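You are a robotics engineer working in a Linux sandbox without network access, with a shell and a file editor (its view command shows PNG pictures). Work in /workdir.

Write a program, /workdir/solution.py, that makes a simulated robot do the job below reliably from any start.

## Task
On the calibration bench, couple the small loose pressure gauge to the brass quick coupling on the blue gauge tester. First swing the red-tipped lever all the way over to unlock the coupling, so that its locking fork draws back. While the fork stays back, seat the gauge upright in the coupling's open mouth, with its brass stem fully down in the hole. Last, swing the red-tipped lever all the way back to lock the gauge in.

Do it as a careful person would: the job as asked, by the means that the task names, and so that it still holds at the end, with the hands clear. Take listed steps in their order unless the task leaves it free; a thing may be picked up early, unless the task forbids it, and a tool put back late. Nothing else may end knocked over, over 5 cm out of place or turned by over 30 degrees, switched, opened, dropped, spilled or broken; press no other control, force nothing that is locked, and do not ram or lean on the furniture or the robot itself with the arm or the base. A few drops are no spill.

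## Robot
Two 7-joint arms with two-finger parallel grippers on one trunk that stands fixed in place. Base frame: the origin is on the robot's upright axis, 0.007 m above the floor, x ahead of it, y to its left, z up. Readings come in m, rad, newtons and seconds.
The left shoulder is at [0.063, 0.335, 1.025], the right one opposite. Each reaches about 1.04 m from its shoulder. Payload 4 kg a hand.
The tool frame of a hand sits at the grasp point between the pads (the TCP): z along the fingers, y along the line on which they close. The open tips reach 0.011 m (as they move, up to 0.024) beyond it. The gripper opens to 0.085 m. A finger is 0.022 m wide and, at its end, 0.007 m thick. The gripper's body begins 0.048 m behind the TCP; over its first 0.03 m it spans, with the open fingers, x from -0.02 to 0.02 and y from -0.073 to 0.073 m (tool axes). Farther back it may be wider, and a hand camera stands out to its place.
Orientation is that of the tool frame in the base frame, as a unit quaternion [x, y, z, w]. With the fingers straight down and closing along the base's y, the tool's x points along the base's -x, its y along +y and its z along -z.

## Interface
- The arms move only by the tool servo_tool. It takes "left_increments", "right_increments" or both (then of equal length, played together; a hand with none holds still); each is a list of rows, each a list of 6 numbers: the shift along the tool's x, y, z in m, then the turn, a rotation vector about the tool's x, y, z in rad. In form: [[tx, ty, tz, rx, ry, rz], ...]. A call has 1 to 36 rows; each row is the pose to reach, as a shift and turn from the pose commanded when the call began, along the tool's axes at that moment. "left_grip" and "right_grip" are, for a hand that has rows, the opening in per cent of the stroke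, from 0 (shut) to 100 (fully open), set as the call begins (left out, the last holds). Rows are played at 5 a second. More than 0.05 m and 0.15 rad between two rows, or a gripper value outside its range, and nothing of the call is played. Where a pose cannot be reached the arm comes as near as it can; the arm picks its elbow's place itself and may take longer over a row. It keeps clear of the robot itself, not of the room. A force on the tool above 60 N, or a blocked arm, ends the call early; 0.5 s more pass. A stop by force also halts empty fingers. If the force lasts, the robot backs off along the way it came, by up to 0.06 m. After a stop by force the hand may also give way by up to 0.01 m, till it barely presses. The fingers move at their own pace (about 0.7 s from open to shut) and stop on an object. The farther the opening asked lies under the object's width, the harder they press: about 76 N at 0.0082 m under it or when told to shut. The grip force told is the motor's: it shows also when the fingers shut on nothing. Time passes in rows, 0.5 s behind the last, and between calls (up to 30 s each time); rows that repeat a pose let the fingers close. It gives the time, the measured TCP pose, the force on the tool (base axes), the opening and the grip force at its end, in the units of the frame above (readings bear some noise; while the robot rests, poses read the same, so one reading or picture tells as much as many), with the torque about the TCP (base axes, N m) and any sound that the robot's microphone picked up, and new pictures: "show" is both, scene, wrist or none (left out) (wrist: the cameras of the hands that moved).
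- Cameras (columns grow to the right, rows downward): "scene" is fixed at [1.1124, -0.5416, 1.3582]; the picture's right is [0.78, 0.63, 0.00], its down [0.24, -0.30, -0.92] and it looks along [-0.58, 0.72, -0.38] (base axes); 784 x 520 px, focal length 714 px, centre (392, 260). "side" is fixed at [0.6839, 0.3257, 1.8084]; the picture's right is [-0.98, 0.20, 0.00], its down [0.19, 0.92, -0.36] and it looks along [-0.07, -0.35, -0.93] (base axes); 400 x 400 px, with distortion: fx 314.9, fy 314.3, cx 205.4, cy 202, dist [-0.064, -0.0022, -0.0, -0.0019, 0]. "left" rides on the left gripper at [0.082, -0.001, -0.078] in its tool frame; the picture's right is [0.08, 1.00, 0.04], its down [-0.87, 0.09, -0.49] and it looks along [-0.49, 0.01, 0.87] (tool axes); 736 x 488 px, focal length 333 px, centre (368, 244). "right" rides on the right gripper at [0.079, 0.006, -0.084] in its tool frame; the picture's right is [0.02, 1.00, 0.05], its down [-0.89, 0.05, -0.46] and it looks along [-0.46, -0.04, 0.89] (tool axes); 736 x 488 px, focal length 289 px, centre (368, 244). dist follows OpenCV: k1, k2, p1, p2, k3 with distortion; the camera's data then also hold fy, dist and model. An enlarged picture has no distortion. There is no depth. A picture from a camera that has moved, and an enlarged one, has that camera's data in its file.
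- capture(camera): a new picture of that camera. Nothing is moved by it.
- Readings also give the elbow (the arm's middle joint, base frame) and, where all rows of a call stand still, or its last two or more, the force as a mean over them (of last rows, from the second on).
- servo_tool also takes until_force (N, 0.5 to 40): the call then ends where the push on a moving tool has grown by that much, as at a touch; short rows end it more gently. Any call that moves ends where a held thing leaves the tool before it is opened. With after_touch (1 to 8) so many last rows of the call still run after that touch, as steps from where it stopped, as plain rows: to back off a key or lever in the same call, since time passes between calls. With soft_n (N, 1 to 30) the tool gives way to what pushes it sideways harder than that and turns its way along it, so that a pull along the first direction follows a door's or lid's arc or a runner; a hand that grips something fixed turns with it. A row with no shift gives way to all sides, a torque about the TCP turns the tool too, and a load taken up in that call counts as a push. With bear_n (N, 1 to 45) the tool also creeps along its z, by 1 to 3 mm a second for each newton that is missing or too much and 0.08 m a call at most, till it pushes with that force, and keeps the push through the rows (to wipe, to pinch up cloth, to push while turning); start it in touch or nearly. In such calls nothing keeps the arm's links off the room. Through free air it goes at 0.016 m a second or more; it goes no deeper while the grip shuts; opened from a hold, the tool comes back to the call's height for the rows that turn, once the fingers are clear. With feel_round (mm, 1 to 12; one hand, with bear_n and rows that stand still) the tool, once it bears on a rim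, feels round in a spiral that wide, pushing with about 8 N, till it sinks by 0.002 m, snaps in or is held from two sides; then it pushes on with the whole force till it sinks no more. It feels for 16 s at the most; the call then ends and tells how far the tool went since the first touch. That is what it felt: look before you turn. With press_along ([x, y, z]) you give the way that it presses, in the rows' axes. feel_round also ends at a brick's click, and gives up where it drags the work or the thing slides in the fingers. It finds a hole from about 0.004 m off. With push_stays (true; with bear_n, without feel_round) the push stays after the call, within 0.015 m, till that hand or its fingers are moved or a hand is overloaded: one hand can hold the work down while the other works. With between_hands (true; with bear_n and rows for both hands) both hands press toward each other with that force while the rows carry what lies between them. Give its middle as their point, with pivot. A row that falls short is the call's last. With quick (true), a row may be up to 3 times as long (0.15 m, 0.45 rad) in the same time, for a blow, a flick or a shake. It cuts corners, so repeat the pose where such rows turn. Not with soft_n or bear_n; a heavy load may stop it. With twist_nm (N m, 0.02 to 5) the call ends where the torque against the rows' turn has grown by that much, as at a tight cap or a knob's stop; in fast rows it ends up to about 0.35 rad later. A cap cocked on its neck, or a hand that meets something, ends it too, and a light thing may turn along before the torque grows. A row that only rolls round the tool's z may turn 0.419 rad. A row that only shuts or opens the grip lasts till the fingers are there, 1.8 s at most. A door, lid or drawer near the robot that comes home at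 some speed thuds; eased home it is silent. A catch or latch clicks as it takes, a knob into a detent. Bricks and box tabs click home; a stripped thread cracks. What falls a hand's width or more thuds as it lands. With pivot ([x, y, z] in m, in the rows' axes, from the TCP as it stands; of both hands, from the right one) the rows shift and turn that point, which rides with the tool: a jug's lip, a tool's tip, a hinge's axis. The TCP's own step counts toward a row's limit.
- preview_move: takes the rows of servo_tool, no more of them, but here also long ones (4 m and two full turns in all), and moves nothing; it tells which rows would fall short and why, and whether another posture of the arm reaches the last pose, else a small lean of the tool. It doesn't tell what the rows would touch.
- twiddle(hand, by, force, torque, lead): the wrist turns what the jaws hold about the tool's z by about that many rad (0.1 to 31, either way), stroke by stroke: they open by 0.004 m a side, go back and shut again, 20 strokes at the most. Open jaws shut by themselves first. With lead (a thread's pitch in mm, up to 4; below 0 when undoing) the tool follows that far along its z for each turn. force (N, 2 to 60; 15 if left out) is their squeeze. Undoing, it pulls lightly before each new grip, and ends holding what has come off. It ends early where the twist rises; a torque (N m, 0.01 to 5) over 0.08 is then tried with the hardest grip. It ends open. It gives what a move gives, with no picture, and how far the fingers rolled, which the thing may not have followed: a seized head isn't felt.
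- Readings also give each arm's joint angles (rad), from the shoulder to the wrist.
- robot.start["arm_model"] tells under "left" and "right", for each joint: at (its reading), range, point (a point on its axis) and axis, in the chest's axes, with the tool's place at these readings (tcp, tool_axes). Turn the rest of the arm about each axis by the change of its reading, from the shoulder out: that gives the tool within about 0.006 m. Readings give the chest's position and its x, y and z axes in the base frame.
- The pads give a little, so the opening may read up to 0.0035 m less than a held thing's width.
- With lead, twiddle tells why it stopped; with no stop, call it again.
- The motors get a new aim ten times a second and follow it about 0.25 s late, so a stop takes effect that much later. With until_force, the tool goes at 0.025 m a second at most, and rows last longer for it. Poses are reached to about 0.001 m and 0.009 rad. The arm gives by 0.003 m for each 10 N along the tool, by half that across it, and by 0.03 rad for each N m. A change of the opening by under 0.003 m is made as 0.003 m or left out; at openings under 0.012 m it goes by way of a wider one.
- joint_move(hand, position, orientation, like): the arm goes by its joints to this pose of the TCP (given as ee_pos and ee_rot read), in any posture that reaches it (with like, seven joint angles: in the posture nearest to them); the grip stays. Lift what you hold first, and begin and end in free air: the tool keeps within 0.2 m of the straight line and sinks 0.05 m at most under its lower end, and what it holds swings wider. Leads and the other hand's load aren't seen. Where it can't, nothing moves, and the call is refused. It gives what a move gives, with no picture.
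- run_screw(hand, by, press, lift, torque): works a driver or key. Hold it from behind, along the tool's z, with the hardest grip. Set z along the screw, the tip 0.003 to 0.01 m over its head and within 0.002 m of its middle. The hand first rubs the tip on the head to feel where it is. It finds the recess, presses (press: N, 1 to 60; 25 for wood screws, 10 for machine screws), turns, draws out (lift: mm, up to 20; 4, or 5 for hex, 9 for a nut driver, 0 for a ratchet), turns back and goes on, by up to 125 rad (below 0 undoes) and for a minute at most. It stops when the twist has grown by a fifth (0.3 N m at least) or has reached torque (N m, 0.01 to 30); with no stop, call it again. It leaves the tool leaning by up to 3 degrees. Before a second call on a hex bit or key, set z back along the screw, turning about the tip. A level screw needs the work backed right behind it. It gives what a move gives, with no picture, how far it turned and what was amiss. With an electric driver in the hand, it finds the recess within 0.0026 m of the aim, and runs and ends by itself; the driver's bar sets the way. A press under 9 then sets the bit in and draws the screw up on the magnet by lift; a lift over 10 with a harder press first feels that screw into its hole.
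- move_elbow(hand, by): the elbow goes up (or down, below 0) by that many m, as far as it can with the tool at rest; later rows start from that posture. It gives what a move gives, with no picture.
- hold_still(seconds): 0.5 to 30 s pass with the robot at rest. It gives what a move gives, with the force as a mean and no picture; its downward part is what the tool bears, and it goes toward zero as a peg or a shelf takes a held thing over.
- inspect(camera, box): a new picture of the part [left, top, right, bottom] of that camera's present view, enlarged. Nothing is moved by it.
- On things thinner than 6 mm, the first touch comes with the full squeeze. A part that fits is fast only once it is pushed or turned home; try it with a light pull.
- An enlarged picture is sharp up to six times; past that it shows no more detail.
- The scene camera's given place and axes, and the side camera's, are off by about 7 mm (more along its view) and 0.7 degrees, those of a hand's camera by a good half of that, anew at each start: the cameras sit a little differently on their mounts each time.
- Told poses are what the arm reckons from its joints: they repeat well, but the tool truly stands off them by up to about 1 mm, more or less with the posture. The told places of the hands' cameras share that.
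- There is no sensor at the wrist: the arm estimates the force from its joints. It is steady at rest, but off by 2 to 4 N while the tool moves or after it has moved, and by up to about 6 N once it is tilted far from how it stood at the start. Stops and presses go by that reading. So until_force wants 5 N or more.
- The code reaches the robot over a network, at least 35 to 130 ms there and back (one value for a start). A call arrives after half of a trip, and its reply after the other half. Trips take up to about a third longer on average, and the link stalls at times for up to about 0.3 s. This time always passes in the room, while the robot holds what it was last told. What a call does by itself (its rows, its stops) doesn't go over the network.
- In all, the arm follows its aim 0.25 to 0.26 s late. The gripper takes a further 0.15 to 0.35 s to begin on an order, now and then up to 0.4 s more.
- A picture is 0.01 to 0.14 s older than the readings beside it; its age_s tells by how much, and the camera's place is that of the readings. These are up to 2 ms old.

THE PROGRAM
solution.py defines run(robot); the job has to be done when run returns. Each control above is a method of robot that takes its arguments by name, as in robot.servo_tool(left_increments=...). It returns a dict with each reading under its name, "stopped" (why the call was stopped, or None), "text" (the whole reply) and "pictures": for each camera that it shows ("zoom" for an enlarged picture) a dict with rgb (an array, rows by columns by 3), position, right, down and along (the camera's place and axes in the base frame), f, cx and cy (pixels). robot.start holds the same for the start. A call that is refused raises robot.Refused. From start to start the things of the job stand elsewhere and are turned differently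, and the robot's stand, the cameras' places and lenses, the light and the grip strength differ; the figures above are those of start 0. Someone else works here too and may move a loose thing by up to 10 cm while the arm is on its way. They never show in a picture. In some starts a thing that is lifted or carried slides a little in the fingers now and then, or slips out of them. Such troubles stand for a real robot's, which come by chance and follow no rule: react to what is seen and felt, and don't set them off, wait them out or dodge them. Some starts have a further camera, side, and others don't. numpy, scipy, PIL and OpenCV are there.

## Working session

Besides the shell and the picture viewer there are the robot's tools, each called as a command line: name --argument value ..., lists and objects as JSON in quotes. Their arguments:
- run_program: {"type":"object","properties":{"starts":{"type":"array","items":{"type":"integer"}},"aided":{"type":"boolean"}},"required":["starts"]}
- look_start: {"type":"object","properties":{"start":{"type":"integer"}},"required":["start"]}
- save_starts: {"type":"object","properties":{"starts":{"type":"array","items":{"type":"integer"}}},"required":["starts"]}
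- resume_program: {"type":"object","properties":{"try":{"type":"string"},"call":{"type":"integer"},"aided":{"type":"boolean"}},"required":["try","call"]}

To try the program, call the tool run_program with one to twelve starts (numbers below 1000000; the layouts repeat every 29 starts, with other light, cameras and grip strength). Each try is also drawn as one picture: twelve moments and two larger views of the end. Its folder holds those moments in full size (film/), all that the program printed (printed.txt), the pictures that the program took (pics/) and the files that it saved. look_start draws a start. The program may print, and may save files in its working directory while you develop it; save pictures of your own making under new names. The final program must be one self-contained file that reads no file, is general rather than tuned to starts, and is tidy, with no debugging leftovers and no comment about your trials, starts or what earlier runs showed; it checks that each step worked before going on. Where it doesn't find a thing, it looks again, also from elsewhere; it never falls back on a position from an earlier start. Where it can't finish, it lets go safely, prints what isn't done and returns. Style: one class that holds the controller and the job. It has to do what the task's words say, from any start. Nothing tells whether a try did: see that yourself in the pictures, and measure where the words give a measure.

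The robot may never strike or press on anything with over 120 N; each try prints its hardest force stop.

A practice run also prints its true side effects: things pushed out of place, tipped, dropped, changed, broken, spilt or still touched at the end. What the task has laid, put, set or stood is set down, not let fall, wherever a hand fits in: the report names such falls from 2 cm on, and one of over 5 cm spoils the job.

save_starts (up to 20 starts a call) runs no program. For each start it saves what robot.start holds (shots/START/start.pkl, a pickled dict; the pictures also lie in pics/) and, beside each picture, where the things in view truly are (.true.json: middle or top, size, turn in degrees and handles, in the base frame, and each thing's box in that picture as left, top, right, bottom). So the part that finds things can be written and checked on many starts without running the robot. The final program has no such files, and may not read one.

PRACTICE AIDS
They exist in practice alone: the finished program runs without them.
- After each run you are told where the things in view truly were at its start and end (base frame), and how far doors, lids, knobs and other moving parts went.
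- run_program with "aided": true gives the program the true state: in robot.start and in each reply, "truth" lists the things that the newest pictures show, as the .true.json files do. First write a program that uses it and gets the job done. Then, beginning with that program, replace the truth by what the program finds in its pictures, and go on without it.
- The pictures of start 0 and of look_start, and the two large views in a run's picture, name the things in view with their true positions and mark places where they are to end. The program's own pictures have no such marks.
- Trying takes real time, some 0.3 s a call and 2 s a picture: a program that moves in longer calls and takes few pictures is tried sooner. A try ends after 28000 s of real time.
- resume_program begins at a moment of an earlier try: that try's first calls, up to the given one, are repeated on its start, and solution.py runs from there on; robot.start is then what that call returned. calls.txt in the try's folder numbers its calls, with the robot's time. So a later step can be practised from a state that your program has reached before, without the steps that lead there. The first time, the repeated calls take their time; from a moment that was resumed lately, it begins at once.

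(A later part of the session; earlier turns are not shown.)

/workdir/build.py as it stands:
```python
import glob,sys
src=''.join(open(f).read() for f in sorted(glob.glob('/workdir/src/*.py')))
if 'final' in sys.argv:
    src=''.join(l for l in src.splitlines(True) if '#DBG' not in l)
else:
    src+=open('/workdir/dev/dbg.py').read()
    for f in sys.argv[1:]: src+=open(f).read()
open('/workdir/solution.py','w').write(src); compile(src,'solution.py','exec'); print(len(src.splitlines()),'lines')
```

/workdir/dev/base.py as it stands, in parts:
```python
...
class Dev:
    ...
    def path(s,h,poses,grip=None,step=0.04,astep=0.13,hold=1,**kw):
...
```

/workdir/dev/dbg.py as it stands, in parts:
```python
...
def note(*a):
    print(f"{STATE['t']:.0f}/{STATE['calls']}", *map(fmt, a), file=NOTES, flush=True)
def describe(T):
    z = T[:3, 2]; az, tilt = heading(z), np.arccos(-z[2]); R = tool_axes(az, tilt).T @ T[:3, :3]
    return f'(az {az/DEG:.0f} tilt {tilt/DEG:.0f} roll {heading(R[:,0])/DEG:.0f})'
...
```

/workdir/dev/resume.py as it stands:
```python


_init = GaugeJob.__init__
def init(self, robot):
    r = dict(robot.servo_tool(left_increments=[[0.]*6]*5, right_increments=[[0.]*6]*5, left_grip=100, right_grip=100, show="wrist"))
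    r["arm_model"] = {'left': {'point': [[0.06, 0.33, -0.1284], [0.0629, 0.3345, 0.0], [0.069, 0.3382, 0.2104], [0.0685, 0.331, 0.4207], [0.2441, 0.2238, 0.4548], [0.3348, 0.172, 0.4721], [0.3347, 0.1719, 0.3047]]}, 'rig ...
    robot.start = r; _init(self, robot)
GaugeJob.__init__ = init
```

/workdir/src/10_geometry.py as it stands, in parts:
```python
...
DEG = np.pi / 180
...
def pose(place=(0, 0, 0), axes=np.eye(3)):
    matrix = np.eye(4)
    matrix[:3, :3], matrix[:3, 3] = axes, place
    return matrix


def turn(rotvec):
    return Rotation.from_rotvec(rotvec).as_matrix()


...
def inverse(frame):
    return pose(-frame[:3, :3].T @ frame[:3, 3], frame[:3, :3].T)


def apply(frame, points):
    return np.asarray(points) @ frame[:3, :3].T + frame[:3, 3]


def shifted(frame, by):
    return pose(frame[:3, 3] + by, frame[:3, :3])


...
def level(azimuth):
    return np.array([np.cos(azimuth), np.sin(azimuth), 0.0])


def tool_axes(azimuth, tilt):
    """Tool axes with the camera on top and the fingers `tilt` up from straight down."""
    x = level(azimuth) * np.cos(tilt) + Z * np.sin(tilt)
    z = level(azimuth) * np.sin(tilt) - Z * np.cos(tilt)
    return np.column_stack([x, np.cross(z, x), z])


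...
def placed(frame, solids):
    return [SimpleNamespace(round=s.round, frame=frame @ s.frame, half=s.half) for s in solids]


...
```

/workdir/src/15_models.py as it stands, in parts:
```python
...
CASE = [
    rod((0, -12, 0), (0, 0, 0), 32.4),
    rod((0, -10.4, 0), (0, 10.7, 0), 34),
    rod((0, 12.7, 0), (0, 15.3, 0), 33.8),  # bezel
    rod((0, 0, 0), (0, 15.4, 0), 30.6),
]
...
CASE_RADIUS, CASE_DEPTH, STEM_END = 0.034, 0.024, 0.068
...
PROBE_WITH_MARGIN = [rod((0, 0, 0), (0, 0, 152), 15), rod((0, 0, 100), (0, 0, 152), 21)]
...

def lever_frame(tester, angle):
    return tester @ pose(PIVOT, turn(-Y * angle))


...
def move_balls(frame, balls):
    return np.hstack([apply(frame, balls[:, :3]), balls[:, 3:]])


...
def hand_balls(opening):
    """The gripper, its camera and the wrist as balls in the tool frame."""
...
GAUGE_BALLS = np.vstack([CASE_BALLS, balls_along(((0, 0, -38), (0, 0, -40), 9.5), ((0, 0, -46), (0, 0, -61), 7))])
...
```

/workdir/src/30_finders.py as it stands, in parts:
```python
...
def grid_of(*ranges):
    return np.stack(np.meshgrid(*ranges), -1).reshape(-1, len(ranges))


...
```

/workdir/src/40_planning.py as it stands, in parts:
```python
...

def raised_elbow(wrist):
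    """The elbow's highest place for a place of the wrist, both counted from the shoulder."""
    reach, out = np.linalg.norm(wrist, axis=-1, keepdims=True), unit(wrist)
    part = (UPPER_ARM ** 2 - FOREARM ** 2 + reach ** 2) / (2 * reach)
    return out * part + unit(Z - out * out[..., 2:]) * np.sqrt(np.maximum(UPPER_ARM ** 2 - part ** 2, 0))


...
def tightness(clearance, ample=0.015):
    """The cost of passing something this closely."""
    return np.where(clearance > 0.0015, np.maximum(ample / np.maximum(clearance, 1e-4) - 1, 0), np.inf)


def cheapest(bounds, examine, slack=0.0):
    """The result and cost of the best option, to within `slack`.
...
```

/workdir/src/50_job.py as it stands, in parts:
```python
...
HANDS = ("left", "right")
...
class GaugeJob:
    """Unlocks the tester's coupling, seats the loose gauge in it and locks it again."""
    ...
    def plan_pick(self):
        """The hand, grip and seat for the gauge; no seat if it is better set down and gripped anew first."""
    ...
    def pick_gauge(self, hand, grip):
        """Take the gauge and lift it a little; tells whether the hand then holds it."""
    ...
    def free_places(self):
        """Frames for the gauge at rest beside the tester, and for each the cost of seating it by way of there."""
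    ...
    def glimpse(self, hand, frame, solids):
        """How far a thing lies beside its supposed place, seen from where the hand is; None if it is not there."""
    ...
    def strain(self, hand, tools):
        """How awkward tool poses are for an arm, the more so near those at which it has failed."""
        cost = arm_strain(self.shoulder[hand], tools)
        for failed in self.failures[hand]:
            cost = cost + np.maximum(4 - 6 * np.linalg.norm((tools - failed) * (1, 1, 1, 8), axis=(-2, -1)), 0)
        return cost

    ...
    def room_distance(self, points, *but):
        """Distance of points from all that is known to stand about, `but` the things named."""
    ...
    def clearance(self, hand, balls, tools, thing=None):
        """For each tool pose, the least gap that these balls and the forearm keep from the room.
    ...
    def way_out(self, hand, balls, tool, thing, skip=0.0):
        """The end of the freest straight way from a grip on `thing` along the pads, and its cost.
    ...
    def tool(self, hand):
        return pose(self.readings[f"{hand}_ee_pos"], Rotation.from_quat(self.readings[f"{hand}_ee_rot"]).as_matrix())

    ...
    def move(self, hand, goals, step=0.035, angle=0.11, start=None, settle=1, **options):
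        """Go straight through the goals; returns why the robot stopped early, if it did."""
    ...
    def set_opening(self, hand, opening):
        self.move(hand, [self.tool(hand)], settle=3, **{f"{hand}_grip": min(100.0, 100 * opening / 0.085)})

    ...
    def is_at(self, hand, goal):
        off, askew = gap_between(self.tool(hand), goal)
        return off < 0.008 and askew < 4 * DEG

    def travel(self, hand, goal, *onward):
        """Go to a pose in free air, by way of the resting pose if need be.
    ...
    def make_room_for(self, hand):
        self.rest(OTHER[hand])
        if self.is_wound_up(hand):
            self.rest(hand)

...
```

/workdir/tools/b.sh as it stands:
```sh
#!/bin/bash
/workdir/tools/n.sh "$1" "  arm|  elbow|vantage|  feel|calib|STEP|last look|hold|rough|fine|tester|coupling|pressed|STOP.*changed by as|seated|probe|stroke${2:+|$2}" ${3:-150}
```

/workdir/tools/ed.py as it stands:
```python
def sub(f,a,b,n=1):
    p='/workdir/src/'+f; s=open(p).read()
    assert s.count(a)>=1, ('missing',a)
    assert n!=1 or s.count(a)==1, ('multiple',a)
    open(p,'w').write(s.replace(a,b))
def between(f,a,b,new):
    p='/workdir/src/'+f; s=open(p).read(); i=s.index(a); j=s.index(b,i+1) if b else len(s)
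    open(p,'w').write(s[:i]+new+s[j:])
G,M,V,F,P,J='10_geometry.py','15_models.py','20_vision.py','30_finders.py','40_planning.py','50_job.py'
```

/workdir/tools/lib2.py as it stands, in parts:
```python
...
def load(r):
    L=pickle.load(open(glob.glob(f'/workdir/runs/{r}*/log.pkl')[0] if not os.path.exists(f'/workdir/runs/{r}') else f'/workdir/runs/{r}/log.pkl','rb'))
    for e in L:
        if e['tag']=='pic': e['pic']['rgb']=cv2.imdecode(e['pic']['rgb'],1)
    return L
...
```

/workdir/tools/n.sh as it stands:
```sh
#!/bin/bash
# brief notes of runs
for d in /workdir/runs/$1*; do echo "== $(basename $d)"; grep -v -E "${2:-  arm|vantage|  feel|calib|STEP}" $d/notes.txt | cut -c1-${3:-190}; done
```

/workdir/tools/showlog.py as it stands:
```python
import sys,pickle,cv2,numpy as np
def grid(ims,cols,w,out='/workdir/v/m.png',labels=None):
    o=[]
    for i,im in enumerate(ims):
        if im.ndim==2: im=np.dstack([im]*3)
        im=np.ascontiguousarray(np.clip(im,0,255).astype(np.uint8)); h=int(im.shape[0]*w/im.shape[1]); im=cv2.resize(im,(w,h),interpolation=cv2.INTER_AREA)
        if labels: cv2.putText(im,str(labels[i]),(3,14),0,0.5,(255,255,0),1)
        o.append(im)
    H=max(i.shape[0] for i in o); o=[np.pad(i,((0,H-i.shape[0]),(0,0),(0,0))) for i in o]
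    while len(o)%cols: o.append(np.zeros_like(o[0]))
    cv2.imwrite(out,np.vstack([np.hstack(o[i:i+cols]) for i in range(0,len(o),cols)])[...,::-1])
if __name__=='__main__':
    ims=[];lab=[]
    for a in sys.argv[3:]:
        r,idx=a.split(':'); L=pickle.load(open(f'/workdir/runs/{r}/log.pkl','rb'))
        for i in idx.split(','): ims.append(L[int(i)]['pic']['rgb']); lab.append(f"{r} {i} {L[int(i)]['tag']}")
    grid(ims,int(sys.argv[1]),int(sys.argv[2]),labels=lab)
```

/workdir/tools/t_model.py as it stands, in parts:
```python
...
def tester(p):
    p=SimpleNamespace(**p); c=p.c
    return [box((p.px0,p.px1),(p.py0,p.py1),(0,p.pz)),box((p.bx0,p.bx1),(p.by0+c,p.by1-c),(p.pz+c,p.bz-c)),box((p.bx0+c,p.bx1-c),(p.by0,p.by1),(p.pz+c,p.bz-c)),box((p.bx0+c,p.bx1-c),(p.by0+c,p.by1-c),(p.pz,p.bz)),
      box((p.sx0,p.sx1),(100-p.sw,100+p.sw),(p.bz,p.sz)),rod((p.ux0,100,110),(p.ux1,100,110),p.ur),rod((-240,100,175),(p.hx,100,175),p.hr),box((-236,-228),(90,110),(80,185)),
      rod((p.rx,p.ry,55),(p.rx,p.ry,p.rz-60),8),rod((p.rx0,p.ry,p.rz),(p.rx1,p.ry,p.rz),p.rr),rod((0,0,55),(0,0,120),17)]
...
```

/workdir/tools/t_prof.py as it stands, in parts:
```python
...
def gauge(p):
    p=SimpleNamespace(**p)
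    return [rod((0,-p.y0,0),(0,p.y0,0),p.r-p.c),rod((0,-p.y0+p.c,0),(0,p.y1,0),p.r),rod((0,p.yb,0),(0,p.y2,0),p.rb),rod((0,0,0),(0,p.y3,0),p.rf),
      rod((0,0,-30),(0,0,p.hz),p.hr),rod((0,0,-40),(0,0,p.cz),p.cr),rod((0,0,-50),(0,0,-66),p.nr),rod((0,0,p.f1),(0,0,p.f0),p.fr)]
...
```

```bash
cd /workdir && cp solution.py /workdir/dev/final_v1.py && cp -r src /workdir/dev/src_v1 && python3 build.py && cat tools/replan.py tools/mc2.py tools/lib2.py dev/drop.py
```

```text
1646 lines
import sys; sys.path.insert(0,'tools')
from lib2 import *
for r in sys.argv[1:]:
    L=load(r); e=[p for p in pics(L) if p['gauge'] is not None][0]; j=fake_job(L,e); j.lever=0; j.held=None
    seen=[]
    for p in pics(L):
        g=p['gauge']
        if g is not None and not j.is_in_seat(g) and any(x['tag']=='fine' and np.allclose(x['frame'][:3,3],g[:3,3],atol=.002) for x in L) and not any(gap_between(g,s)[0]<0.01 for s in seen) and len(seen)<2:
            g=[x['frame'] for x in L if x['tag']=='fine' and np.allclose(x['frame'][:3,3],g[:3,3],atol=.002)][0]
            seen.append(g); j.gauge=g; t=time.time(); print(r,end=' ')
            try: j.plan_pick()
            except RuntimeError as x: print(x)
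            print('    t',round(time.time()-t,1))
import os; os.environ['OMP_NUM_THREADS']=os.environ['OPENBLAS_NUM_THREADS']='1'
import sys; sys.path.insert(0,'/workdir/tools')
from lib2 import *
import lib2
from multiprocessing import Pool
OUT=[]
lib2.note=lambda *a:OUT.append(a)
G0=gauge_grips()
def ok(G): return [g for g in G if distance_to(STEM, apply(g.tool, hand_balls(g.opening)[:, :3])).min() > 0.01]
tip=ok([grip_on(0*X,Y*s,turn(Y*w)@-Z,0.03,CASE_DEPTH,5) for s,w in grid_of((1,-1),np.arange(-180,180,10)*DEG)])
off=ok([grip_on(turn(Y*w)@X*a,Y*s,turn(Y*w)@-Z,0.018,CASE_DEPTH,4) for s,w,a in grid_of((1,-1),np.arange(-180,180,10)*DEG,(-0.016,0.016))])
SETS=[('now',G0,24),('r21',G0,21),('tip',G0+tip,21),('tip+off',G0+tip+off,21)]
d=pickle.load(open('/workdir/shots/0/start.pkl','rb'))
def one(s):
    j=GaugeJob(SimpleNamespace(start=d,Refused=KeyError)); j.readings.update(s['readings']); j.tester=s['tester']; j.lever=0
    c=s['clutter']; c=c[np.linalg.norm(c[:,:2]-s['gauge'][:2,3],axis=1)>0.04]; j.clutter=cKDTree(c); flat=cKDTree(c[:,:2])
    pr=np.array([p.frame[:3,3] for p in s['probes'][::2]])[:3].reshape(-1,3); pr[:,2]=j.tester[2,3]
    rng=np.random.default_rng(int(s['r'][-3:])); C=[s['gauge']]
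    while len(C)<9:
        p=apply(j.tester,(rng.uniform(-.26,.13),rng.uniform(-.40,.04),0.068))
        if distance_to(j.tester_solids(),p-Z*np.array([[0.066],[0],[-.03]])).min()<0.02: continue
        near=min(flat.query(p[:2])[0],np.linalg.norm(pr[:,:2]-p[:2],axis=1).min(initial=9)-0.018)
        if 0.043<near<0.09: C.append(pose(p,turn(Z*rng.uniform(0,7))))
    out=[]
    for g in C:
        row=[]
        for name,G,r in SETS:
            j.probes=[x for q in pr for x in placed(pose(q),[rod((0,0,0),(0,0,131+r),15),rod((0,0,100),(0,0,131+r),r)])]
            j.gauge_grips=G; j.gauge=g
            if row and row[-1]<4: row.append(row[-1]); continue
            try: j.plan_pick(); row.append(float(OUT[-1][5]))
            except RuntimeError: row.append(99)
        out.append(row)
        if row[-1]==99 or (g is C[0] and row[0]>8): print(s['r'],g is C[0],(apply(inverse(j.tester),g[:3,3])*1000).round()[:2],g[:2,3].round(2),np.round(row,1),flush=True)
    return out
if __name__=='__main__':
    A=np.vstack(Pool(2).map(one,pickle.load(open('/tmp/scenes.pkl','rb')),1))
    print([len(s[1]) for s in SETS],len(A),'none',(A==99).mean(0),'>12',(A>12).mean(0))
import glob,pickle,sys,time,os
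sys.path.insert(0,'/workdir/tools')
from showlog import grid
for _f in sorted(glob.glob('/workdir/src/*.py')): exec(compile(open(_f).read(),_f,'exec'))
exec(open('/workdir/dev/dbg.py').read().replace("open('notes.txt', 'w')","sys.stdout"))
np.set_printoptions(precision=4,suppress=True,linewidth=170)
def load(r):
    L=pickle.load(open(glob.glob(f'/workdir/runs/{r}*/log.pkl')[0] if not os.path.exists(f'/workdir/runs/{r}') else f'/workdir/runs/{r}/log.pkl','rb'))
    for e in L:
        if e['tag']=='pic': e['pic']['rgb']=cv2.imdecode(e['pic']['rgb'],1)
    return L
def pics(L,a=0,b=9999): return [e for e in L if e['tag']=='pic' and a<=e['call']<=b]
def view_of(e): return make_view(e['pic'],e['K'],e['balls'])
def draw(view,pts,col=(255,0,255),im=None,k=1):
    if im is None: im=cv2.resize(np.clip(view.rgb,0,255).astype(np.uint8),None,fx=k,fy=k,interpolation=cv2.INTER_CUBIC)
    uv=project(view,pts[:,:3]); uv=uv[in_frame(view,uv)]
    for u,v in (uv+0.5)*k-0.5: cv2.circle(im,(int(u*16),int(v*16)),14,col,-1,cv2.LINE_AA,4)
    return im
def tg(e):
    g=e['truth']['pressure gauge']; return pose(np.array(g['centre'])+Z*0.017,turn(Z*(g['yaw']+180)*DEG))
def fake_job(L,e):
    d=pickle.load(open('/workdir/shots/0/start.pkl','rb')); j=GaugeJob(SimpleNamespace(start=d,Refused=KeyError))
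    j.readings.update(e['readings']); j.tester,j.gauge,j.lever,j.held=e['tester'],e['gauge'],e['lever'],e['held']
    if L[-1]['clutter'] is not None: j.clutter=cKDTree(L[-1]['clutter'])
    j.probes=L[-1].get('probes') or []
    return j

# ---- forced drop: tip the gauge a little and let it fall from a small height
_check_hold = GaugeJob.check_hold
DROP = {'done': False}
def check_hold(self, *cams):
    if not DROP['done']:
        DROP['done'] = True; hand = self.held.hand
        rng = np.random.default_rng(int(self.lens['left']['f'] * 100))
        T = self.tool(hand); R = turn(T[:3, 2] * rng.choice([-1, 1]) * rng.uniform(10, 25) * DEG)
        self.move(hand, [pose(T[:3, 3], R @ T[:3, :3])])
        note('FORCED DROP')
        self.move(hand, [self.tool(hand)], settle=6, **{f'{hand}_grip': min(100., 100 * (self.held.grip.width + 0.004) / 0.085)})
    _check_hold(self, *cams)
GaugeJob.check_hold = check_hold
_find = GaugeJob.find_gauge
def find_gauge(self):
    if TRUTH['pressure gauge']['centre'][2] < 0.7: raise RuntimeError('on the floor')
    _find(self)
GaugeJob.find_gauge = find_gauge
```

run_program --starts '[248]' --aided true

```text
start 248: the program ran to its end; ended at 402 s after 213 calls; force stops 0; side effects: none; picture: runs/037_start248/film.png
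truly, at the start (base frame, m): gauge comparator port lock middle [0.852, 0.007, 0.943], turned to 80.0 degrees (shut 0.0, open 80.0); pressure gauge middle [0.949, -0.071, 0.903], turned -104.0 degrees; gauge comparator test port top [0.883, 0.064, 0.952], turned -88.0 degrees; gauge comparator screw pump middle [0.625, 0.157, 0.994], turned to -0.0 degrees (shut 0.0, open 3600.0)
truly, at the end (base frame, m): gauge comparator port lock middle [0.852, 0.007, 0.943], turned to 80.0 degrees (shut 0.0, open 80.0); pressure gauge middle [0.882, 0.065, 1.003], turned -109.0 degrees; gauge comparator test port top [0.883, 0.064, 0.952], turned -88.0 degrees; temperature probe middle [0.725, -0.391, 0.93], turned -88.0 degrees; temperature probe middle [0.723, -0.321, 0.93], turned -88.0 degrees; temperature probe middle [0.721, -0.251, 0.93], turned -88.0 degrees
truly, parts that move: gauge comparator port lock turns from 0 (shut) to 80 (open) degrees: 80 at the start, -0 to 80 on the way, 80 at the end; gauge comparator screw pump turns from 0 (shut) to 3600 (open) degrees: -0 at the start, -0 to -0 on the way, -0 at the end; dry block calibrator power switch turns from 0 (shut) to 56 (open) degrees: -0 at the start, -0 to -0 on the way, -0 at the end; dry block calibrator heat knob turns from 0 (shut) to 120 (open) degrees: 0 at the start, 0 to 0 on the way, 0 at the end; gauge comparator locking fork slides from 0 (shut) to 18 (open) mm: 18 at the start, -0 to 18 on the way, 18 at the end; vibration calibrator power switch turns from 0 (shut) to 56 (open) degrees: -0 at the start, -0 to -0 on the way, -0 at the end; gauge comparator vent valve turns from 0 (shut) to 90 (open) degrees: 0 at the start, 0 to 0 on the way, 0 at the end; calibration bench gauges drawer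 slides from 0 (shut) to 326 (open) mm: 0 at the start, 0 to 0 on the way, 0 at the end
```

```bash
cd /workdir && tools/b.sh 037 "" 170; ls /tmp/scenes.pkl; cat tools/mc.py; grep -l "slipped out" runs/*/notes.txt | tr '\n' ' '
```

```text
== 037_start248
172/92 pick right 0.068 2.7 cost 5.5 (az 8 tilt 69 roll 49) seat (az 4 tilt 69 roll 49)
208/108 load 0.605 at [61.3 -135.9 127.9] tilt 0.402 yaw 75.8 off [-0.1 0.8 -0.8] foot [-0.1 0.8 -0.8] | err [-0.2 1.1 2.0] tilt 0 yaw -104.0
213/113 load 0.543 at [1.6 4.3 218.2] tilt 0.151 yaw 71.7 off [1.8 3.3 -3.7] foot [1.8 3.3 -3.7] | err [0.4 3.5 2.4] tilt 9 yaw -108.0
223/123 held 0.595 at [3.0 2.6 197.9] tilt 9.5 yaw 71.8 off [1.3 3.5 -5.1] foot [-1.4 -7.5 -4.2] stem 0.452 | err [-0.5 0.1 0.9] tilt 9 yaw -108.0
230/131 held 0.581 at [0.9 -1.4 201.7] tilt 0.674 yaw 71.8 off [0.5 -1.1 -0.0] foot [-0.2 -0.6 -0.0] stem 0.482 | err [-0.1 0.0 0.7] tilt 1 yaw -108.0
238/135 load 0.513 at [-1.2 0.8 167.6] tilt 0.162 yaw 71.7 off [-0.7 0.3 -0.0] foot [-0.7 0.3 -0.0] | err [-1.1 0.2 0.5] tilt 0 yaw -108.0
/tmp/scenes.pkl
import sys; sys.path.insert(0,'tools')
from lib2 import *
import lib2
from multiprocessing import Pool
lib2.note=lambda *a:None
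def wide(sw=180,sl=45,stem=False):
    grips = []
    for side, swing in grid_of((1, -1), np.arange(-sw, min(sw+1,180), 10) * DEG):
        grips += [grip_on(0 * X, Y * side, turn(Y * swing) @ -Z, short, CASE_DEPTH, cost)
                  for short, cost in ((0.005, 0.0), (0.018, 0.8))]
        for slant in np.arange(-sl, sl+1, 15) * DEG:
            spin, cost = turn(Y * slant), 1.0 + 2 * slant ** 2
            grips += [grip_on(0 * X, spin @ X * side, spin @ turn(X * swing) @ -Z, short, 2 * CASE_RADIUS,
                              cost + 40 * short) for short in (0.002, 0.007 + 0.008 * np.sin(swing) ** 2)]
    grips=[grip for grip in grips if distance_to(STEM, apply(grip.tool, hand_balls(grip.opening)[:, :3])).min() > 0.01]
    if stem:
        for side, swing,up in grid_of((1, -1), np.arange(-180, 180, 10) * DEG,(1,-1)):
          for slant in np.arange(-sl, sl+1, 15) * DEG:
            spin=turn(Y*slant); p=spin @ turn(X * swing) @ -Z
            if -0.6<p[1]*up<0.01: grips.append(grip_on(Y*up*0.007, spin @ X * side, p, 0.005, 2 * CASE_RADIUS, 3))
    return grips
def stems():
    G=[grip_on(-Z*0.05, X*side, turn(X*swing)@Z, short, 0.019, 4) for side,swing,short in grid_of((1,-1),np.arange(-130,131,10)*DEG,(0.008,0.012,0.016,0.02))]
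    return [g for g in G if (distance_to(CASE, apply(g.tool, hand_balls(0.019)[:, :3]))-hand_balls(0.019)[:,3]).min()>0.001]
H=wide(180,60,True)
SETS={'high':H,'stem':H+stems()}
def one(r):
    L=load(r); e=[p for p in pics(L) if p['gauge'] is not None][0]; j=fake_job(L,e); j.lever=0; j.held=None
    rng=np.random.default_rng(1); out=[]; g0=e['gauge']
    cands=[[p for p in L if p['tag']=='fine'][-1]['frame']] if r.startswith('024') else []
    while len(cands)<8 and not r.startswith('024'):
        p=g0[:3,3]+level(rng.uniform(0,7))*rng.uniform(0.03,0.16); p[2]=j.tester[2,3]+0.012
        g=pose(p,turn(Z*rng.uniform(0,7))@turn(X*np.pi/2)); j.gauge=None
        b=move_balls(shifted(g,Z*0.003),GAUGE_BALLS)
        if (j.room_distance(b[:,:3])-b[:,3]).min()>0.001 and apply(inverse(j.tester),p)[0]>-0.27: cands.append(g)
    for g in cands:
        row=[]
        for k,G in SETS.items():
            j.gauge_grips=G; j.gauge=g; t=time.time()
            try: pl=j.plan_pick(); row.append(1+(pl[2] is None))
            except RuntimeError: row.append(0)
        out.append(row+[time.time()-t])
        if row[-1]==0:
            T=g@[x.tool for x in G]; print(r,(apply(inverse(j.tester),g[:3,3])*1000).round(),g[:2,3].round(2),'far',[round(float(np.linalg.norm((g[:3,3]-j.shoulder[h])[:2])),2) for h in HANDS])
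    return r,out
if __name__=='__main__':
    print({k:len(v) for k,v in SETS.items()})
    R=[os.path.basename(r) for r in sorted(glob.glob('runs/02[012]_*'))]+['024_start28','024_start30','024_start32']
    A=[]
    for r,o in Pool(os.cpu_count()).imap(one,R):
        if r.startswith('024'): print(r,o)
        else: A+=o
    A=np.array(A); print('none',(A[:,:-1]==0).mean(0),'regrip',(A[:,:-1]==2).mean(0),'time',A[:,-1].mean(),A[:,-1].max())
runs/014_start4/notes.txt runs/023_start11/notes.txt runs/023_start20/notes.txt runs/023_start21/notes.txt runs/023_start25/notes.txt runs/023_start26/notes.txt runs/023_start27/notes.txt runs/024_start11/notes.txt runs/024_start20/notes.txt runs/024_start27/notes.txt runs/024_start28/notes.txt runs/024_start30/notes.txt runs/024_start31/notes.txt runs/024_start32/notes.txt runs/024_start36/notes.txt runs/027_start27/notes.txt runs/027_start33/notes.txt runs/027_start35/notes.txt runs/027_start37/notes.txt runs/027_start38/notes.txt runs/027_start39/notes.txt runs/027_start43/notes.txt runs/027_start46/notes.txt runs/028_start34/notes.txt runs/030_start206/notes.txt runs/031_start206/notes.txt runs/034_start217/notes.txt runs/034_start224/notes.txt 
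```

```bash
cd /workdir && nproc && cat > tools/mc3.py <<'EOF'
import os; os.environ['OMP_NUM_THREADS']=os.environ['OPENBLAS_NUM_THREADS']='1'
import sys; sys.path.insert(0,'/workdir/tools')
from lib2 import *
import lib2
from multiprocessing import Pool
OUT=[]
lib2.note=lambda *a:OUT.append(a)
d=pickle.load(open('/workdir/shots/0/start.pkl','rb'))
def job_of(s):
    j=GaugeJob(SimpleNamespace(start=d,Refused=KeyError)); j.readings.update(s['readings']); j.tester=s['tester']; j.lever=0
    c=s['clutter']; c=c[np.linalg.norm(c[:,:2]-s['gauge'][:2,3],axis=1)>0.04]; j.clutter=cKDTree(c)
    pr=np.array([p.frame[:3,3] for p in s['probes'][::2]])[:3].reshape(-1,3); pr[:,2]=j.tester[2,3]
    j.probes=[x for q in pr for x in placed(pose(q),PROBE_WITH_MARGIN)]
    return j
def one(s):
    j=job_of(s); rng=np.random.default_rng(int(s['r'][-3:])); C=[]
    while len(C)<10:
        p=s['gauge'][:3,3]+level(rng.uniform(0,7))*rng.uniform(0.02,0.13); p[2]=j.tester[2,3]+0.012
        g=pose(p,turn(Z*rng.uniform(0,7))@turn(X*np.pi/2)); j.gauge=None
        for up in (0,0.005):
            b=move_balls(shifted(g,Z*(0.003+up)),GAUGE_BALLS)
            if (j.room_distance(b[:,:3])-b[:,3]).min()>0.001 and apply(inverse(j.tester),p)[0]>-0.27: C.append(shifted(g,Z*up)); break
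    out=[]
    for g in C:
        j.gauge=g
        try: j.plan_pick(); c=float(OUT[-1][5])
        except RuntimeError: c=99
        out.append((s['r'],g,c))
        if c==99: print(s['r'],(apply(inverse(j.tester),g[:3,3])*1000).round(),g[:2,3].round(2),'far',[round(float(np.linalg.norm((g[:3,3]-j.shoulder[h])[:2])),2) for h in HANDS],flush=True)
    return out
if __name__=='__main__':
    S=pickle.load(open('/tmp/scenes.pkl','rb')); print(len(S),[s['r'][-3:] for s in S])
    A=sum(Pool(2).map(one,S,1),[]); pickle.dump(A,open('/tmp/lying.pkl','wb'))
    c=np.array([a[2] for a in A]); print(len(A),'none',(c==99).mean(),'>20',(c>20).mean())
EOF
time python3 tools/mc3.py
```

```text
2
28 ['200', '201', '202', '203', '204', '205', '206', '207', '208', '209', '210', '211', '212', '213', '214', '215', '216', '217', '218', '219', '220', '221', '222', '223', '224', '225', '226', '227']
030_start201 [  68. -194.   12.] [ 0.98 -0.05] far [1.0, 0.97]
030_start201 [  46. -171.   12.] [ 0.96 -0.03] far [0.97, 0.95]
030_start200 [  77. -118.   12.] [0.91 0.01] far [0.91, 0.92]
030_start202 [ 102. -161.   12.] [ 1.02 -0.2 ] far [1.1, 0.97]
030_start202 [  39. -281.   12.] [ 0.95 -0.32] far [1.1, 0.89]
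030_start202 [ 129. -144.   12.] [ 1.05 -0.19] far [1.12, 1.0]
030_start204 [ 85. -86.  17.] [0.93 0.16] far [0.89, 1.0]
030_start204 [  53. -112.   17.] [0.9  0.13] far [0.86, 0.96]
030_start205 [-169.   59.   17.] [0.73 0.01] far [0.74, 0.75]
030_start207 [-101. -233.   12.] [ 0.83 -0.16] far [0.92, 0.79]
030_start207 [ -88. -258.   12.] [ 0.85 -0.19] far [0.95, 0.8]
030_start207 [ -89. -232.   17.] [ 0.85 -0.16] far [0.93, 0.8]
030_start208 [  68. -162.   12.] [ 1.   -0.06] far [1.01, 0.98]
030_start208 [-105. -289.   12.] [ 0.81 -0.17] far [0.91, 0.77]
030_start208 [ 103. -238.   12.] [ 1.02 -0.13] far [1.07, 0.99]
030_start208 [  50. -147.   12.] [ 0.98 -0.04] far [0.99, 0.96]
030_start208 [  66. -169.   12.] [ 0.99 -0.06] far [1.01, 0.97]
030_start208 [  96. -219.   12.] [ 1.02 -0.11] far [1.06, 0.98]
030_start208 [  64. -153.   12.] [ 0.99 -0.05] far [1.0, 0.98]
031_start215 [ -99. -260.   12.] [ 0.76 -0.09] far [0.82, 0.74]
031_start215 [ -82. -244.   12.] [ 0.77 -0.08] far [0.82, 0.76]
031_start215 [ -68. -245.   12.] [ 0.79 -0.08] far [0.83, 0.77]
031_start215 [-139. -394.   12.] [ 0.73 -0.23] far [0.88, 0.68]
031_start215 [-142. -353.   12.] [ 0.73 -0.19] far [0.85, 0.68]
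031_start215 [-130. -365.   12.] [ 0.74 -0.2 ] far [0.86, 0.69]
031_start215 [ -95. -305.   12.] [ 0.77 -0.14] far [0.85, 0.73]
034_start216 [ 142. -210.   12.] [ 1.05 -0.16] far [1.11, 1.01]
034_start216 [  87. -188.   12.] [ 1.   -0.14] far [1.05, 0.96]
034_start216 [ 140. -213.   12.] [ 1.05 -0.16] far [1.11, 1.01]
034_start216 [  95. -242.   12.] [ 1.   -0.19] far [1.08, 0.96]
034_start216 [  92. -186.   12.] [ 1.   -0.13] far [1.05, 0.96]
034_start216 [  76. -221.   12.] [ 0.99 -0.17] far [1.05, 0.94]
034_start216 [  57. -263.   12.] [ 0.97 -0.21] far [1.05, 0.91]
034_start219 [ 132. -129.   12.] [ 1.02 -0.06] far [1.03, 1.0]
034_start219 [  60. -170.   12.] [ 0.95 -0.11] far [0.99, 0.92]
034_start219 [ 167. -112.   12.] [ 1.05 -0.04] far [1.06, 1.03]
034_start218 [-185.  105.   17.] [0.63 0.23] far [0.58, 0.8]
034_start220 [ -97. -290.   12.] [ 0.7  -0.16] far [0.8, 0.66]
034_start220 [-129. -402.   12.] [ 0.66 -0.27] far [0.85, 0.6]
034_start220 [-126. -415.   17.] [ 0.66 -0.28] far [0.86, 0.61]
034_start220 [-125. -360.   12.] [ 0.67 -0.23] far [0.82, 0.62]
034_start220 [ -91. -367.   12.] [ 0.7  -0.23] far [0.85, 0.65]
034_start220 [ -83. -373.   12.] [ 0.71 -0.24] far [0.86, 0.66]
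034_start220 [-111. -330.   12.] [ 0.68 -0.2 ] far [0.82, 0.64]
034_start224 [ 121. -183.   12.] [0.92 0.11] far [0.89, 0.97]
034_start224 [ 188. -172.   12.] [0.99 0.13] far [0.95, 1.04]
034_start224 [  83. -201.   12.] [0.89 0.09] far [0.86, 0.93]
280 none 0.16785714285714284 >20 0.2714285714285714<string>:15: RuntimeWarning: invalid value encountered in arccos

real	2m27.027s
user	4m40.967s
sys	0m1.944s
```

```bash
cd /workdir && grep -n "def seat_gauge" -A24 src/50_job.py && grep -n "def plan_pick" -A28 src/50_job.py && grep -n "def run" -A24 src/50_job.py | head -40; grep -n "def __init__" -A6 src/50_job.py
```

```text
154:    def seat_gauge(self):
155-        """Bring the gauge into the open coupling; if it was moved or sits badly in the hand, take it anew."""
156-        hand = self.nearest_hand(self.tester[:3, 3])
157-        for _ in range(9):
158-            if self.held:
159-                self.set_gauge_aside()
160-                self.inspect_coupling(hand)
161-            if self.gauge is None:
162-                self.find_gauge()
163-            if self.is_in_seat(self.gauge):
164-                self.make_room_for(hand)
165-                if self.confirm_seated(self.inspect_coupling(hand)):
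166-                    return
167-                continue
168-            if self.lever > UNLOCKED + LEVER_SLACK:
169-                self.swing_lever(UNLOCKED)
170-            hand, grip, seat = self.plan_pick()
171-            if self.pick_gauge(hand, grip) and seat is not None:
172-                self.insert_gauge(seat)
173-        raise RuntimeError("the gauge does not go into the coupling")
174-
175-    def seats(self):
176-        """The frames of the seated gauge, turned every way."""
177-        return self.tester @ [pose(Z * (SEAT + STEM_END), turn(Z * yaw)) for yaw in np.arange(0, 360, 10) * DEG]
178-
188:    def plan_pick(self):
189-        """The hand, grip and seat for the gauge; no seat if it is better set down and gripped anew first."""
190-        tools = self.gauge @ [grip.tool for grip in self.gauge_grips]
191-        bounds = np.array([self.strain(hand, tools) for hand in HANDS])
192-        bounds += [grip.cost for grip in self.gauge_grips]
193-        bounds[1] += 0.7  # the pump leaves the left hand little room to watch the right one
194-        places, onward = self.free_places()
195-
196-        def examine(index):
197-            h, g = np.unravel_index(index, bounds.shape)
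198-            hand, grip = HANDS[h], self.gauge_grips[g]
199-            cost = self.way_out(hand, hand_balls(grip.opening), tools[g], "gauge")[1]
200-            if cost == np.inf:
201-                return None, cost
202-            seat, direct = self.plan_seat(hand, grip)
203-            detour = REGRIP_COST + (self.strain(hand, places @ grip.tool) + bench_costs(grip) + onward).min()
204-            return (hand, grip, seat if direct < detour else None), cost + min(direct, detour)
205-
206-        plan, _ = cheapest(bounds.ravel(), examine, 0.1)
207-        if plan is None:
208-            self.gauge = None
209-            raise RuntimeError("no grip on the gauge is free")
210-        note("pick", plan[0], plan[1].width, plan[1].cost, "cost", _, describe(self.gauge @ plan[1].tool), "seat", plan[2] is not None and describe(plan[2] @ plan[1].tool))  #DBG
211-        return plan
212-
213-    def pick_gauge(self, hand, grip):
214-        """Take the gauge and lift it a little; tells whether the hand then holds it."""
215-        taken = self.take_hold(hand, grip, self.gauge, CASE, "gauge")
216-        origin, self.gauge = self.gauge, None
39:    def run(self):
40-        steps = [("finding the tester and the gauge", self.look_around),
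41-                 ("unlocking the coupling", lambda: self.swing_lever(UNLOCKED)),
42-                 ("seating the gauge", self.seat_gauge),
43-                 ("locking the gauge in", self.lock_gauge)]
44-        setbacks = []
45-        while steps and len(setbacks) < SETBACKS and max(map(setbacks.count, setbacks), default=0) < REPEATS:
46-            try:
47-                note("STEP", steps[0][0])  #DBG
48-                steps[0][1]()
49-                steps.pop(0)
50-            except (RuntimeError, self.robot.Refused) as trouble:
51-                note("SETBACK", trouble)  #DBG
52-                setbacks.append(str(trouble))
53-                self.clear_hands()
54-        if steps:
55-            print(f"Not done: {', '.join(name for name, _ in steps)} ({setbacks[-1]}).")
56-        if not self.clear_hands():
57-            print("Not done: drawing the hands back.")
58-
59-    def look_around(self):
60-        for hand in HANDS:
61-            self.swing_arm(hand, 0.0)
62-        for hand in HANDS:
63-            self.calibrate(hand)
--
802:def run(robot):
803-    robot = watched(robot)  #DBG
804-    GaugeJob(robot).run()
805-    save_log()  #DBG
18:    def __init__(self, robot):
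19-        self.robot = robot
20-        self.readings = dict(robot.start)
21-        chest = pose(robot.start["chest position"], np.transpose(robot.start["chest axes"]))
22-        self.shoulder = {hand: apply(chest, robot.start["arm_model"][hand]["point"][1]) for hand in HANDS}
23-        self.lens = {hand: robot.start["pictures"][hand] for hand in HANDS}
24-        self.mount = {hand: inverse(self.tool(hand)) @ camera_pose(self.lens[hand]) for hand in HANDS}
```

```bash
cd /workdir && cat > /tmp/e.py <<'EOF'
from ed import *
sub(P, "def raised_elbow(wrist):", '''def fingertip_touches():
    """Tool poses in which the shut fingertips rest on a level face at the origin."""
    return np.array([pose(Z * TIP_HALF_WIDTH * np.sin(tilt), tool_axes(azimuth, tilt)) @ pose(-Z * SHUT_TIP)
                     for azimuth, tilt in grid_of(np.arange(-90, 91, 15) * DEG, np.arange(0, 73, 8) * DEG)])


def raised_elbow(wrist):''')
sub(M, "\n\ndef lever_frame", "SHUT_TIP, TIP_HALF_WIDTH = 0.024, 0.011\n\n\ndef lever_frame")
sub(J, '''            hand, grip, seat = self.plan_pick()
            if self.pick_gauge(hand, grip) and seat is not None:
''', '''            plan = self.plan_pick()
            if plan is None:
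                self.drag_gauge()
                continue
            hand, grip, seat = plan
            if self.pick_gauge(hand, grip) and seat is not None:
''')
between(J, '''        plan, _ = cheapest(bounds.ravel(), examine, 0.1)''', "    def pick_gauge", '''        plan, _ = cheapest(bounds.ravel(), examine, 0.1)  #DBG
        if plan: note("pick", plan[0], plan[1].width, plan[1].cost, "cost", _, describe(self.gauge @ plan[1].tool), "seat", plan[2] is not None and describe(plan[2] @ plan[1].tool))  #DBG
        return plan  #DBG
        return cheapest(bounds.ravel(), examine, 0.1)[0]

    def plan_drag(self):
        """The hand and its first and last pose to draw the lying gauge toward the free bench, if there are any."""
        shifts = grid_of(np.arange(-0.14, 0.141, 0.02), np.arange(-0.14, 0.141, 0.02), 0)
        remaining = cKDTree(self.free_places()[0][:, 1, :3, 3]).query(self.gauge[:3, 3] + shifts)[0]
        ways = shifts[:, None] * np.linspace(0, 1, 9)[:, None]
        balls = move_balls(shifted(self.gauge, Z * 0.003), GAUGE_BALLS)
        room = (self.room_distance(balls[:, :3] + ways[:, :, None], "gauge") - balls[:, 3]).min(2)
        remaining[(room.min(1) < min(room[0, 0], 0.002) - 0.001) | (np.linalg.norm(shifts, axis=1) < 0.025)] = np.inf
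        tools = pose(self.gauge[:3, 3] + Z * CASE_DEPTH / 2) @ fingertip_touches()
        bounds = np.array([self.strain(hand, tools) for hand in HANDS])[..., None] + 100 * remaining

        def examine(index):
            h, t, w = np.unravel_index(index, bounds.shape)
            hand, path = HANDS[h], np.array([shifted(tools[t], step) for step in ways[w]])
            cost = (self.strain(hand, path) + tightness(self.clearance(hand, hand_balls(0), path, "gauge"))).max()
            if cost < np.inf:
                cost += max(self.way_out(hand, hand_balls(0), tool, "gauge")[1] for tool in path[[0, -1]])
            return (hand, path[0], path[-1]), cost

        return cheapest(bounds.ravel(), examine, 3)[0] if abs(self.gauge[2, 1]) > 0.9 else None

    def drag_gauge(self):
        pass

''')
EOF
cd tools && python3 - < /tmp/e.py; cd .. && cat > tools/mc4.py <<'EOF'
import sys; sys.path.insert(0,'/workdir/tools')
from mc3 import *
S={s['r']:s for s in pickle.load(open('/tmp/scenes.pkl','rb'))}
def two(a):
    j=job_of(S[a[0]]); j.gauge=a[1]; log=[]; ok=False
    for k in range(3):
        t=time.time(); p=j.plan_drag(); t=round(time.time()-t,1)
        if p is None: log.append(f'none {t}s'); break
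        s=(p[2]-p[1])[:3,3]; log.append(f'{p[0][0]} {(s[:2]*1000).round()} {describe(p[1])} {t}s'); j.gauge=shifted(j.gauge,s)
        if j.plan_pick() is not None: ok=True; log.append(f'PICK {float(OUT[-1][5]):.0f}'); break
    print(a[0][-3:],(apply(inverse(j.tester),a[1][:3,3])*1000).round()[:2],*log,sep=' | ',flush=True)
    return ok
if __name__=='__main__':
    A=[a for a in pickle.load(open('/tmp/lying.pkl','rb')) if a[2]==99]
    print(np.mean(Pool(2).map(two,A,1)))
EOF
time timeout 560 python3 tools/mc4.py 2>&1 | grep -v Warn
```

```text
201 | [  68. -194.] | r [-120.   20.] (az 0 tilt 72 roll 0) 0.3s | PICK 10
200 | [  77. -118.] | r [-40. -20.] (az 15 tilt 64 roll 0) 0.2s | r [-60.  20.] (az 15 tilt 56 roll 0) 0.4s | r [60.  0.] (az 30 tilt 48 roll 0) 0.2s
201 | [  46. -171.] | r [-120.  -40.] (az 15 tilt 72 roll 0) 0.2s | PICK 11
202 | [ 102. -161.] | r [-60.   0.] (az -15 tilt 72 roll -0) 0.5s | PICK 24
202 | [  39. -281.] | r [-20. 100.] (az -30 tilt 72 roll 0) 0.4s | PICK 11
202 | [ 129. -144.] | r [-120.    0.] (az 0 tilt 72 roll 0) 0.2s | PICK 23
204 | [  53. -112.] | r [-80. -20.] (az 30 tilt 64 roll -0) 5.2s | PICK 18
205 | [-169.   59.] | r [ -20. -140.] (az 30 tilt 56 roll -0) 0.2s | PICK 4
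207 | [-101. -233.] | l [80. 20.] (az -30 tilt 64 roll 0) 0.2s | PICK 12
207 | [ -88. -258.] | l [ 0. 60.] (az -30 tilt 72 roll 0) 0.2s | PICK 10
207 | [ -89. -232.] | l [60. 60.] (az -30 tilt 64 roll 0) 0.3s | PICK 23
208 | [  68. -162.] | r [-20.  20.] (az 0 tilt 72 roll 0) 0.6s | r [-40.  20.] (az 0 tilt 72 roll 0) 0.8s | r [-140.   20.] (az 0 tilt 72 roll 0) 0.5s | PICK 25
204 | [ 85. -86.] | none 28.0s
208 | [ 103. -238.] | none 4.4s
208 | [  50. -147.] | r [-100.   20.] (az 0 tilt 72 roll 0) 0.4s | r [-120.   20.] (az 15 tilt 56 roll 0) 0.2s | PICK 8
208 | [  66. -169.] | l [-140.   40.] (az -15 tilt 72 roll -0) 1.4s | PICK 26
208 | [-105. -289.] | l [-20.  20.] (az -75 tilt 64 roll 0) 12.2s | l [20. 20.] (az -75 tilt 56 roll 0) 9.7s | l [120.  20.] (az -45 tilt 72 roll -0) 0.4s | PICK 15
208 | [  64. -153.] | r [-80.  20.] (az 0 tilt 72 roll 0) 0.5s | PICK 14
215 | [ -99. -260.] | l [20. 20.] (az -45 tilt 48 roll -0) 0.3s | PICK 9
215 | [ -82. -244.] | l [120.  20.] (az -30 tilt 56 roll 0) 0.2s | PICK 11
208 | [  96. -219.] | none 5.1s
215 | [ -68. -245.] | l [100.  80.] (az -30 tilt 56 roll 0) 0.2s | PICK 8
215 | [-142. -353.] | none 12.7s
215 | [-139. -394.] | none 21.3s
215 | [-130. -365.] | none 15.5s
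216 | [ 142. -210.] | none 2.7s
216 | [  87. -188.] | r [-140.   20.] (az 0 tilt 56 roll 0) 3.1s | PICK 11
216 | [ 140. -213.] | none 3.0s
215 | [ -95. -305.] | none 19.4s
216 | [  95. -242.] | r [-80.  80.] (az -15 tilt 72 roll -0) 2.0s | PICK 24
216 | [  76. -221.] | r [-40. -20.] (az -15 tilt 72 roll -0) 2.4s | PICK 22
216 | [  92. -186.] | r [-80.  40.] (az 0 tilt 56 roll 0) 3.8s | r [-120.   20.] (az 0 tilt 64 roll 0) 0.7s | PICK 10
218 | [-185.  105.] | r [  40. -140.] (az 75 tilt 64 roll -0) 0.3s | PICK 6
219 | [ 132. -129.] | r [-120.  -60.] (az 15 tilt 72 roll 0) 0.2s | PICK 12
219 | [  60. -170.] | r [-140.  -60.] (az 0 tilt 72 roll 0) 0.2s | PICK 19
219 | [ 167. -112.] | none 0.2s
216 | [  57. -263.] | r [-20.  20.] (az -30 tilt 72 roll 0) 8.9s | PICK 18
220 | [ -97. -290.] | l [20. 60.] (az -75 tilt 56 roll 0) 2.8s | PICK 6
220 | [-129. -402.] | none 6.2s
220 | [-126. -415.] | none 8.6s
220 | [-125. -360.] | none 3.5s
220 | [ -83. -373.] | none 3.5s
220 | [ -91. -367.] | none 6.7s
224 | [ 121. -183.] | l [-80. -20.] (az -15 tilt 56 roll -0) 0.4s | PICK 14
224 | [ 188. -172.] | l [-140.  -40.] (az 0 tilt 72 roll 0) 0.5s | PICK 18
224 | [  83. -201.] | l [-40. -20.] (az -15 tilt 56 roll -0) 0.4s | PICK 17
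220 | [-111. -330.] | none 7.6s
0.6382978723404256
real	2m3.225s
user	4m0.489s
sys	0m0.748s
```

```bash
cd /workdir && cat > /tmp/e.py <<'EOF'
from ed import *
between(J, "    def drag_gauge(self):", "    def pick_gauge", '''    def drag_gauge(self):
        """Draw a gauge that lies out of every grip into the open, with the shut fingertips on its case."""
        try:
            hand, first, last = self.plan_drag()
            note("drag", hand, (last - first)[:3, 3] * 1000, describe(first))  #DBG
            self.make_room_for(hand)
            self.set_opening(hand, 0)
            if (self.travel(hand, self.way_out(hand, hand_balls(0), first, "gauge")[0], first, last)
                    and self.glimpse(hand, self.gauge, CASE) is not None):
                self.move(hand, [shifted(first, Z * 0.01)], step=0.005, until_force=10)
                self.move(hand, [shifted(first, -Z * 0.008)], step=0.001, until_force=6, settle=0)
                note("touch", (self.tool(hand) - first)[:3, 3] * 1000, self.readings[f"{hand}_ft_force"])  #DBG
                if self.is_at(hand, first):
                    self.move(hand, [shifted(self.tool(hand), (last - first)[:3, 3])], step=0.008,
                              bear_n=10, press_along=(-first[2, :3]).tolist())
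                    note("dragged", (self.tool(hand) - last)[:3, 3] * 1000, self.readings[f"{hand}_ft_force"], self.readings["text"])  #DBG
                clear = shifted(self.tool(hand), Z * 0.01)
                self.move(hand, [clear, self.way_out(hand, hand_balls(0), clear, "gauge")[0]], step=0.005)
        finally:
            self.gauge = None

''')
sub(J, '''        return cheapest(bounds.ravel(), examine, 3)[0] if abs(self.gauge[2, 1]) > 0.9 else None
''', '''        plan = cheapest(bounds.ravel(), examine, 3)[0] if abs(self.gauge[2, 1]) > 0.9 else None
        if plan is None:
            raise RuntimeError("no grip on the gauge is free")
        return plan
''')
sub(J, "toward the free bench, if there are any.", "toward the free bench.")
EOF
cd tools && python3 - < /tmp/e.py; cd .. && python3 build.py dev/resume.py
```

```text
1708 lines
```

resume_program --try "036_start248" --call 136 --aided true

```text
start 248: the program ran to its end; ended at 489 s after 202 calls; force stops 0; side effects: gauge is still touched; picture: runs/038_start248/film.png
truly, at the start (base frame, m): gauge comparator port lock middle [0.852, 0.007, 0.943], turned to 80.0 degrees (shut 0.0, open 80.0); pressure gauge middle [0.949, -0.071, 0.903], turned -104.0 degrees; gauge comparator test port top [0.883, 0.064, 0.952], turned -88.0 degrees; gauge comparator screw pump middle [0.625, 0.157, 0.994], turned to -0.0 degrees (shut 0.0, open 3600.0)
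truly, at the end (base frame, m): gauge comparator port lock middle [0.884, 0.008, 0.97], turned to 0.1 degrees (shut 0.0, open 80.0); pressure gauge middle [0.534, -0.43, 1.313], turned -144.0 degrees; gauge comparator test port top [0.883, 0.064, 0.952], turned -88.0 degrees; temperature probe middle [0.725, -0.391, 0.93], turned -88.0 degrees; temperature probe middle [0.723, -0.321, 0.93], turned -88.0 degrees; temperature probe middle [0.721, -0.251, 0.93], turned -88.0 degrees
truly, parts that move: gauge comparator port lock turns from 0 (shut) to 80 (open) degrees: 80 at the start, 0 to 80 on the way, 0.1 at the end; gauge comparator screw pump turns from 0 (shut) to 3600 (open) degrees: -0 at the start, -0 to -0 on the way, -0 at the end; dry block calibrator power switch turns from 0 (shut) to 56 (open) degrees: -0 at the start, -0 to -0 on the way, -0 at the end; dry block calibrator heat knob turns from 0 (shut) to 120 (open) degrees: 0 at the start, 0 to 0 on the way, 0 at the end; gauge comparator locking fork slides from 0 (shut) to 18 (open) mm: 18 at the start, 0 to 18 on the way, 0 at the end; gauge comparator vent valve turns from 0 (shut) to 90 (open) degrees: 0 at the start, 0 to 0 on the way, 0 at the end; calibration bench gauges drawer slides from 0 (shut) to 326 (open) mm: 0 at the start, 0 to 0 on the way, 0 at the end; calibration bench sensors drawer slides from 0 (shut) to 326 (open) mm: 0 at the start, 0 to 0 on the way, 0 at the end
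Not done: seating the gauge, locking the gauge in (there is no free place for the gauge).
Not done: drawing the hands back.
```

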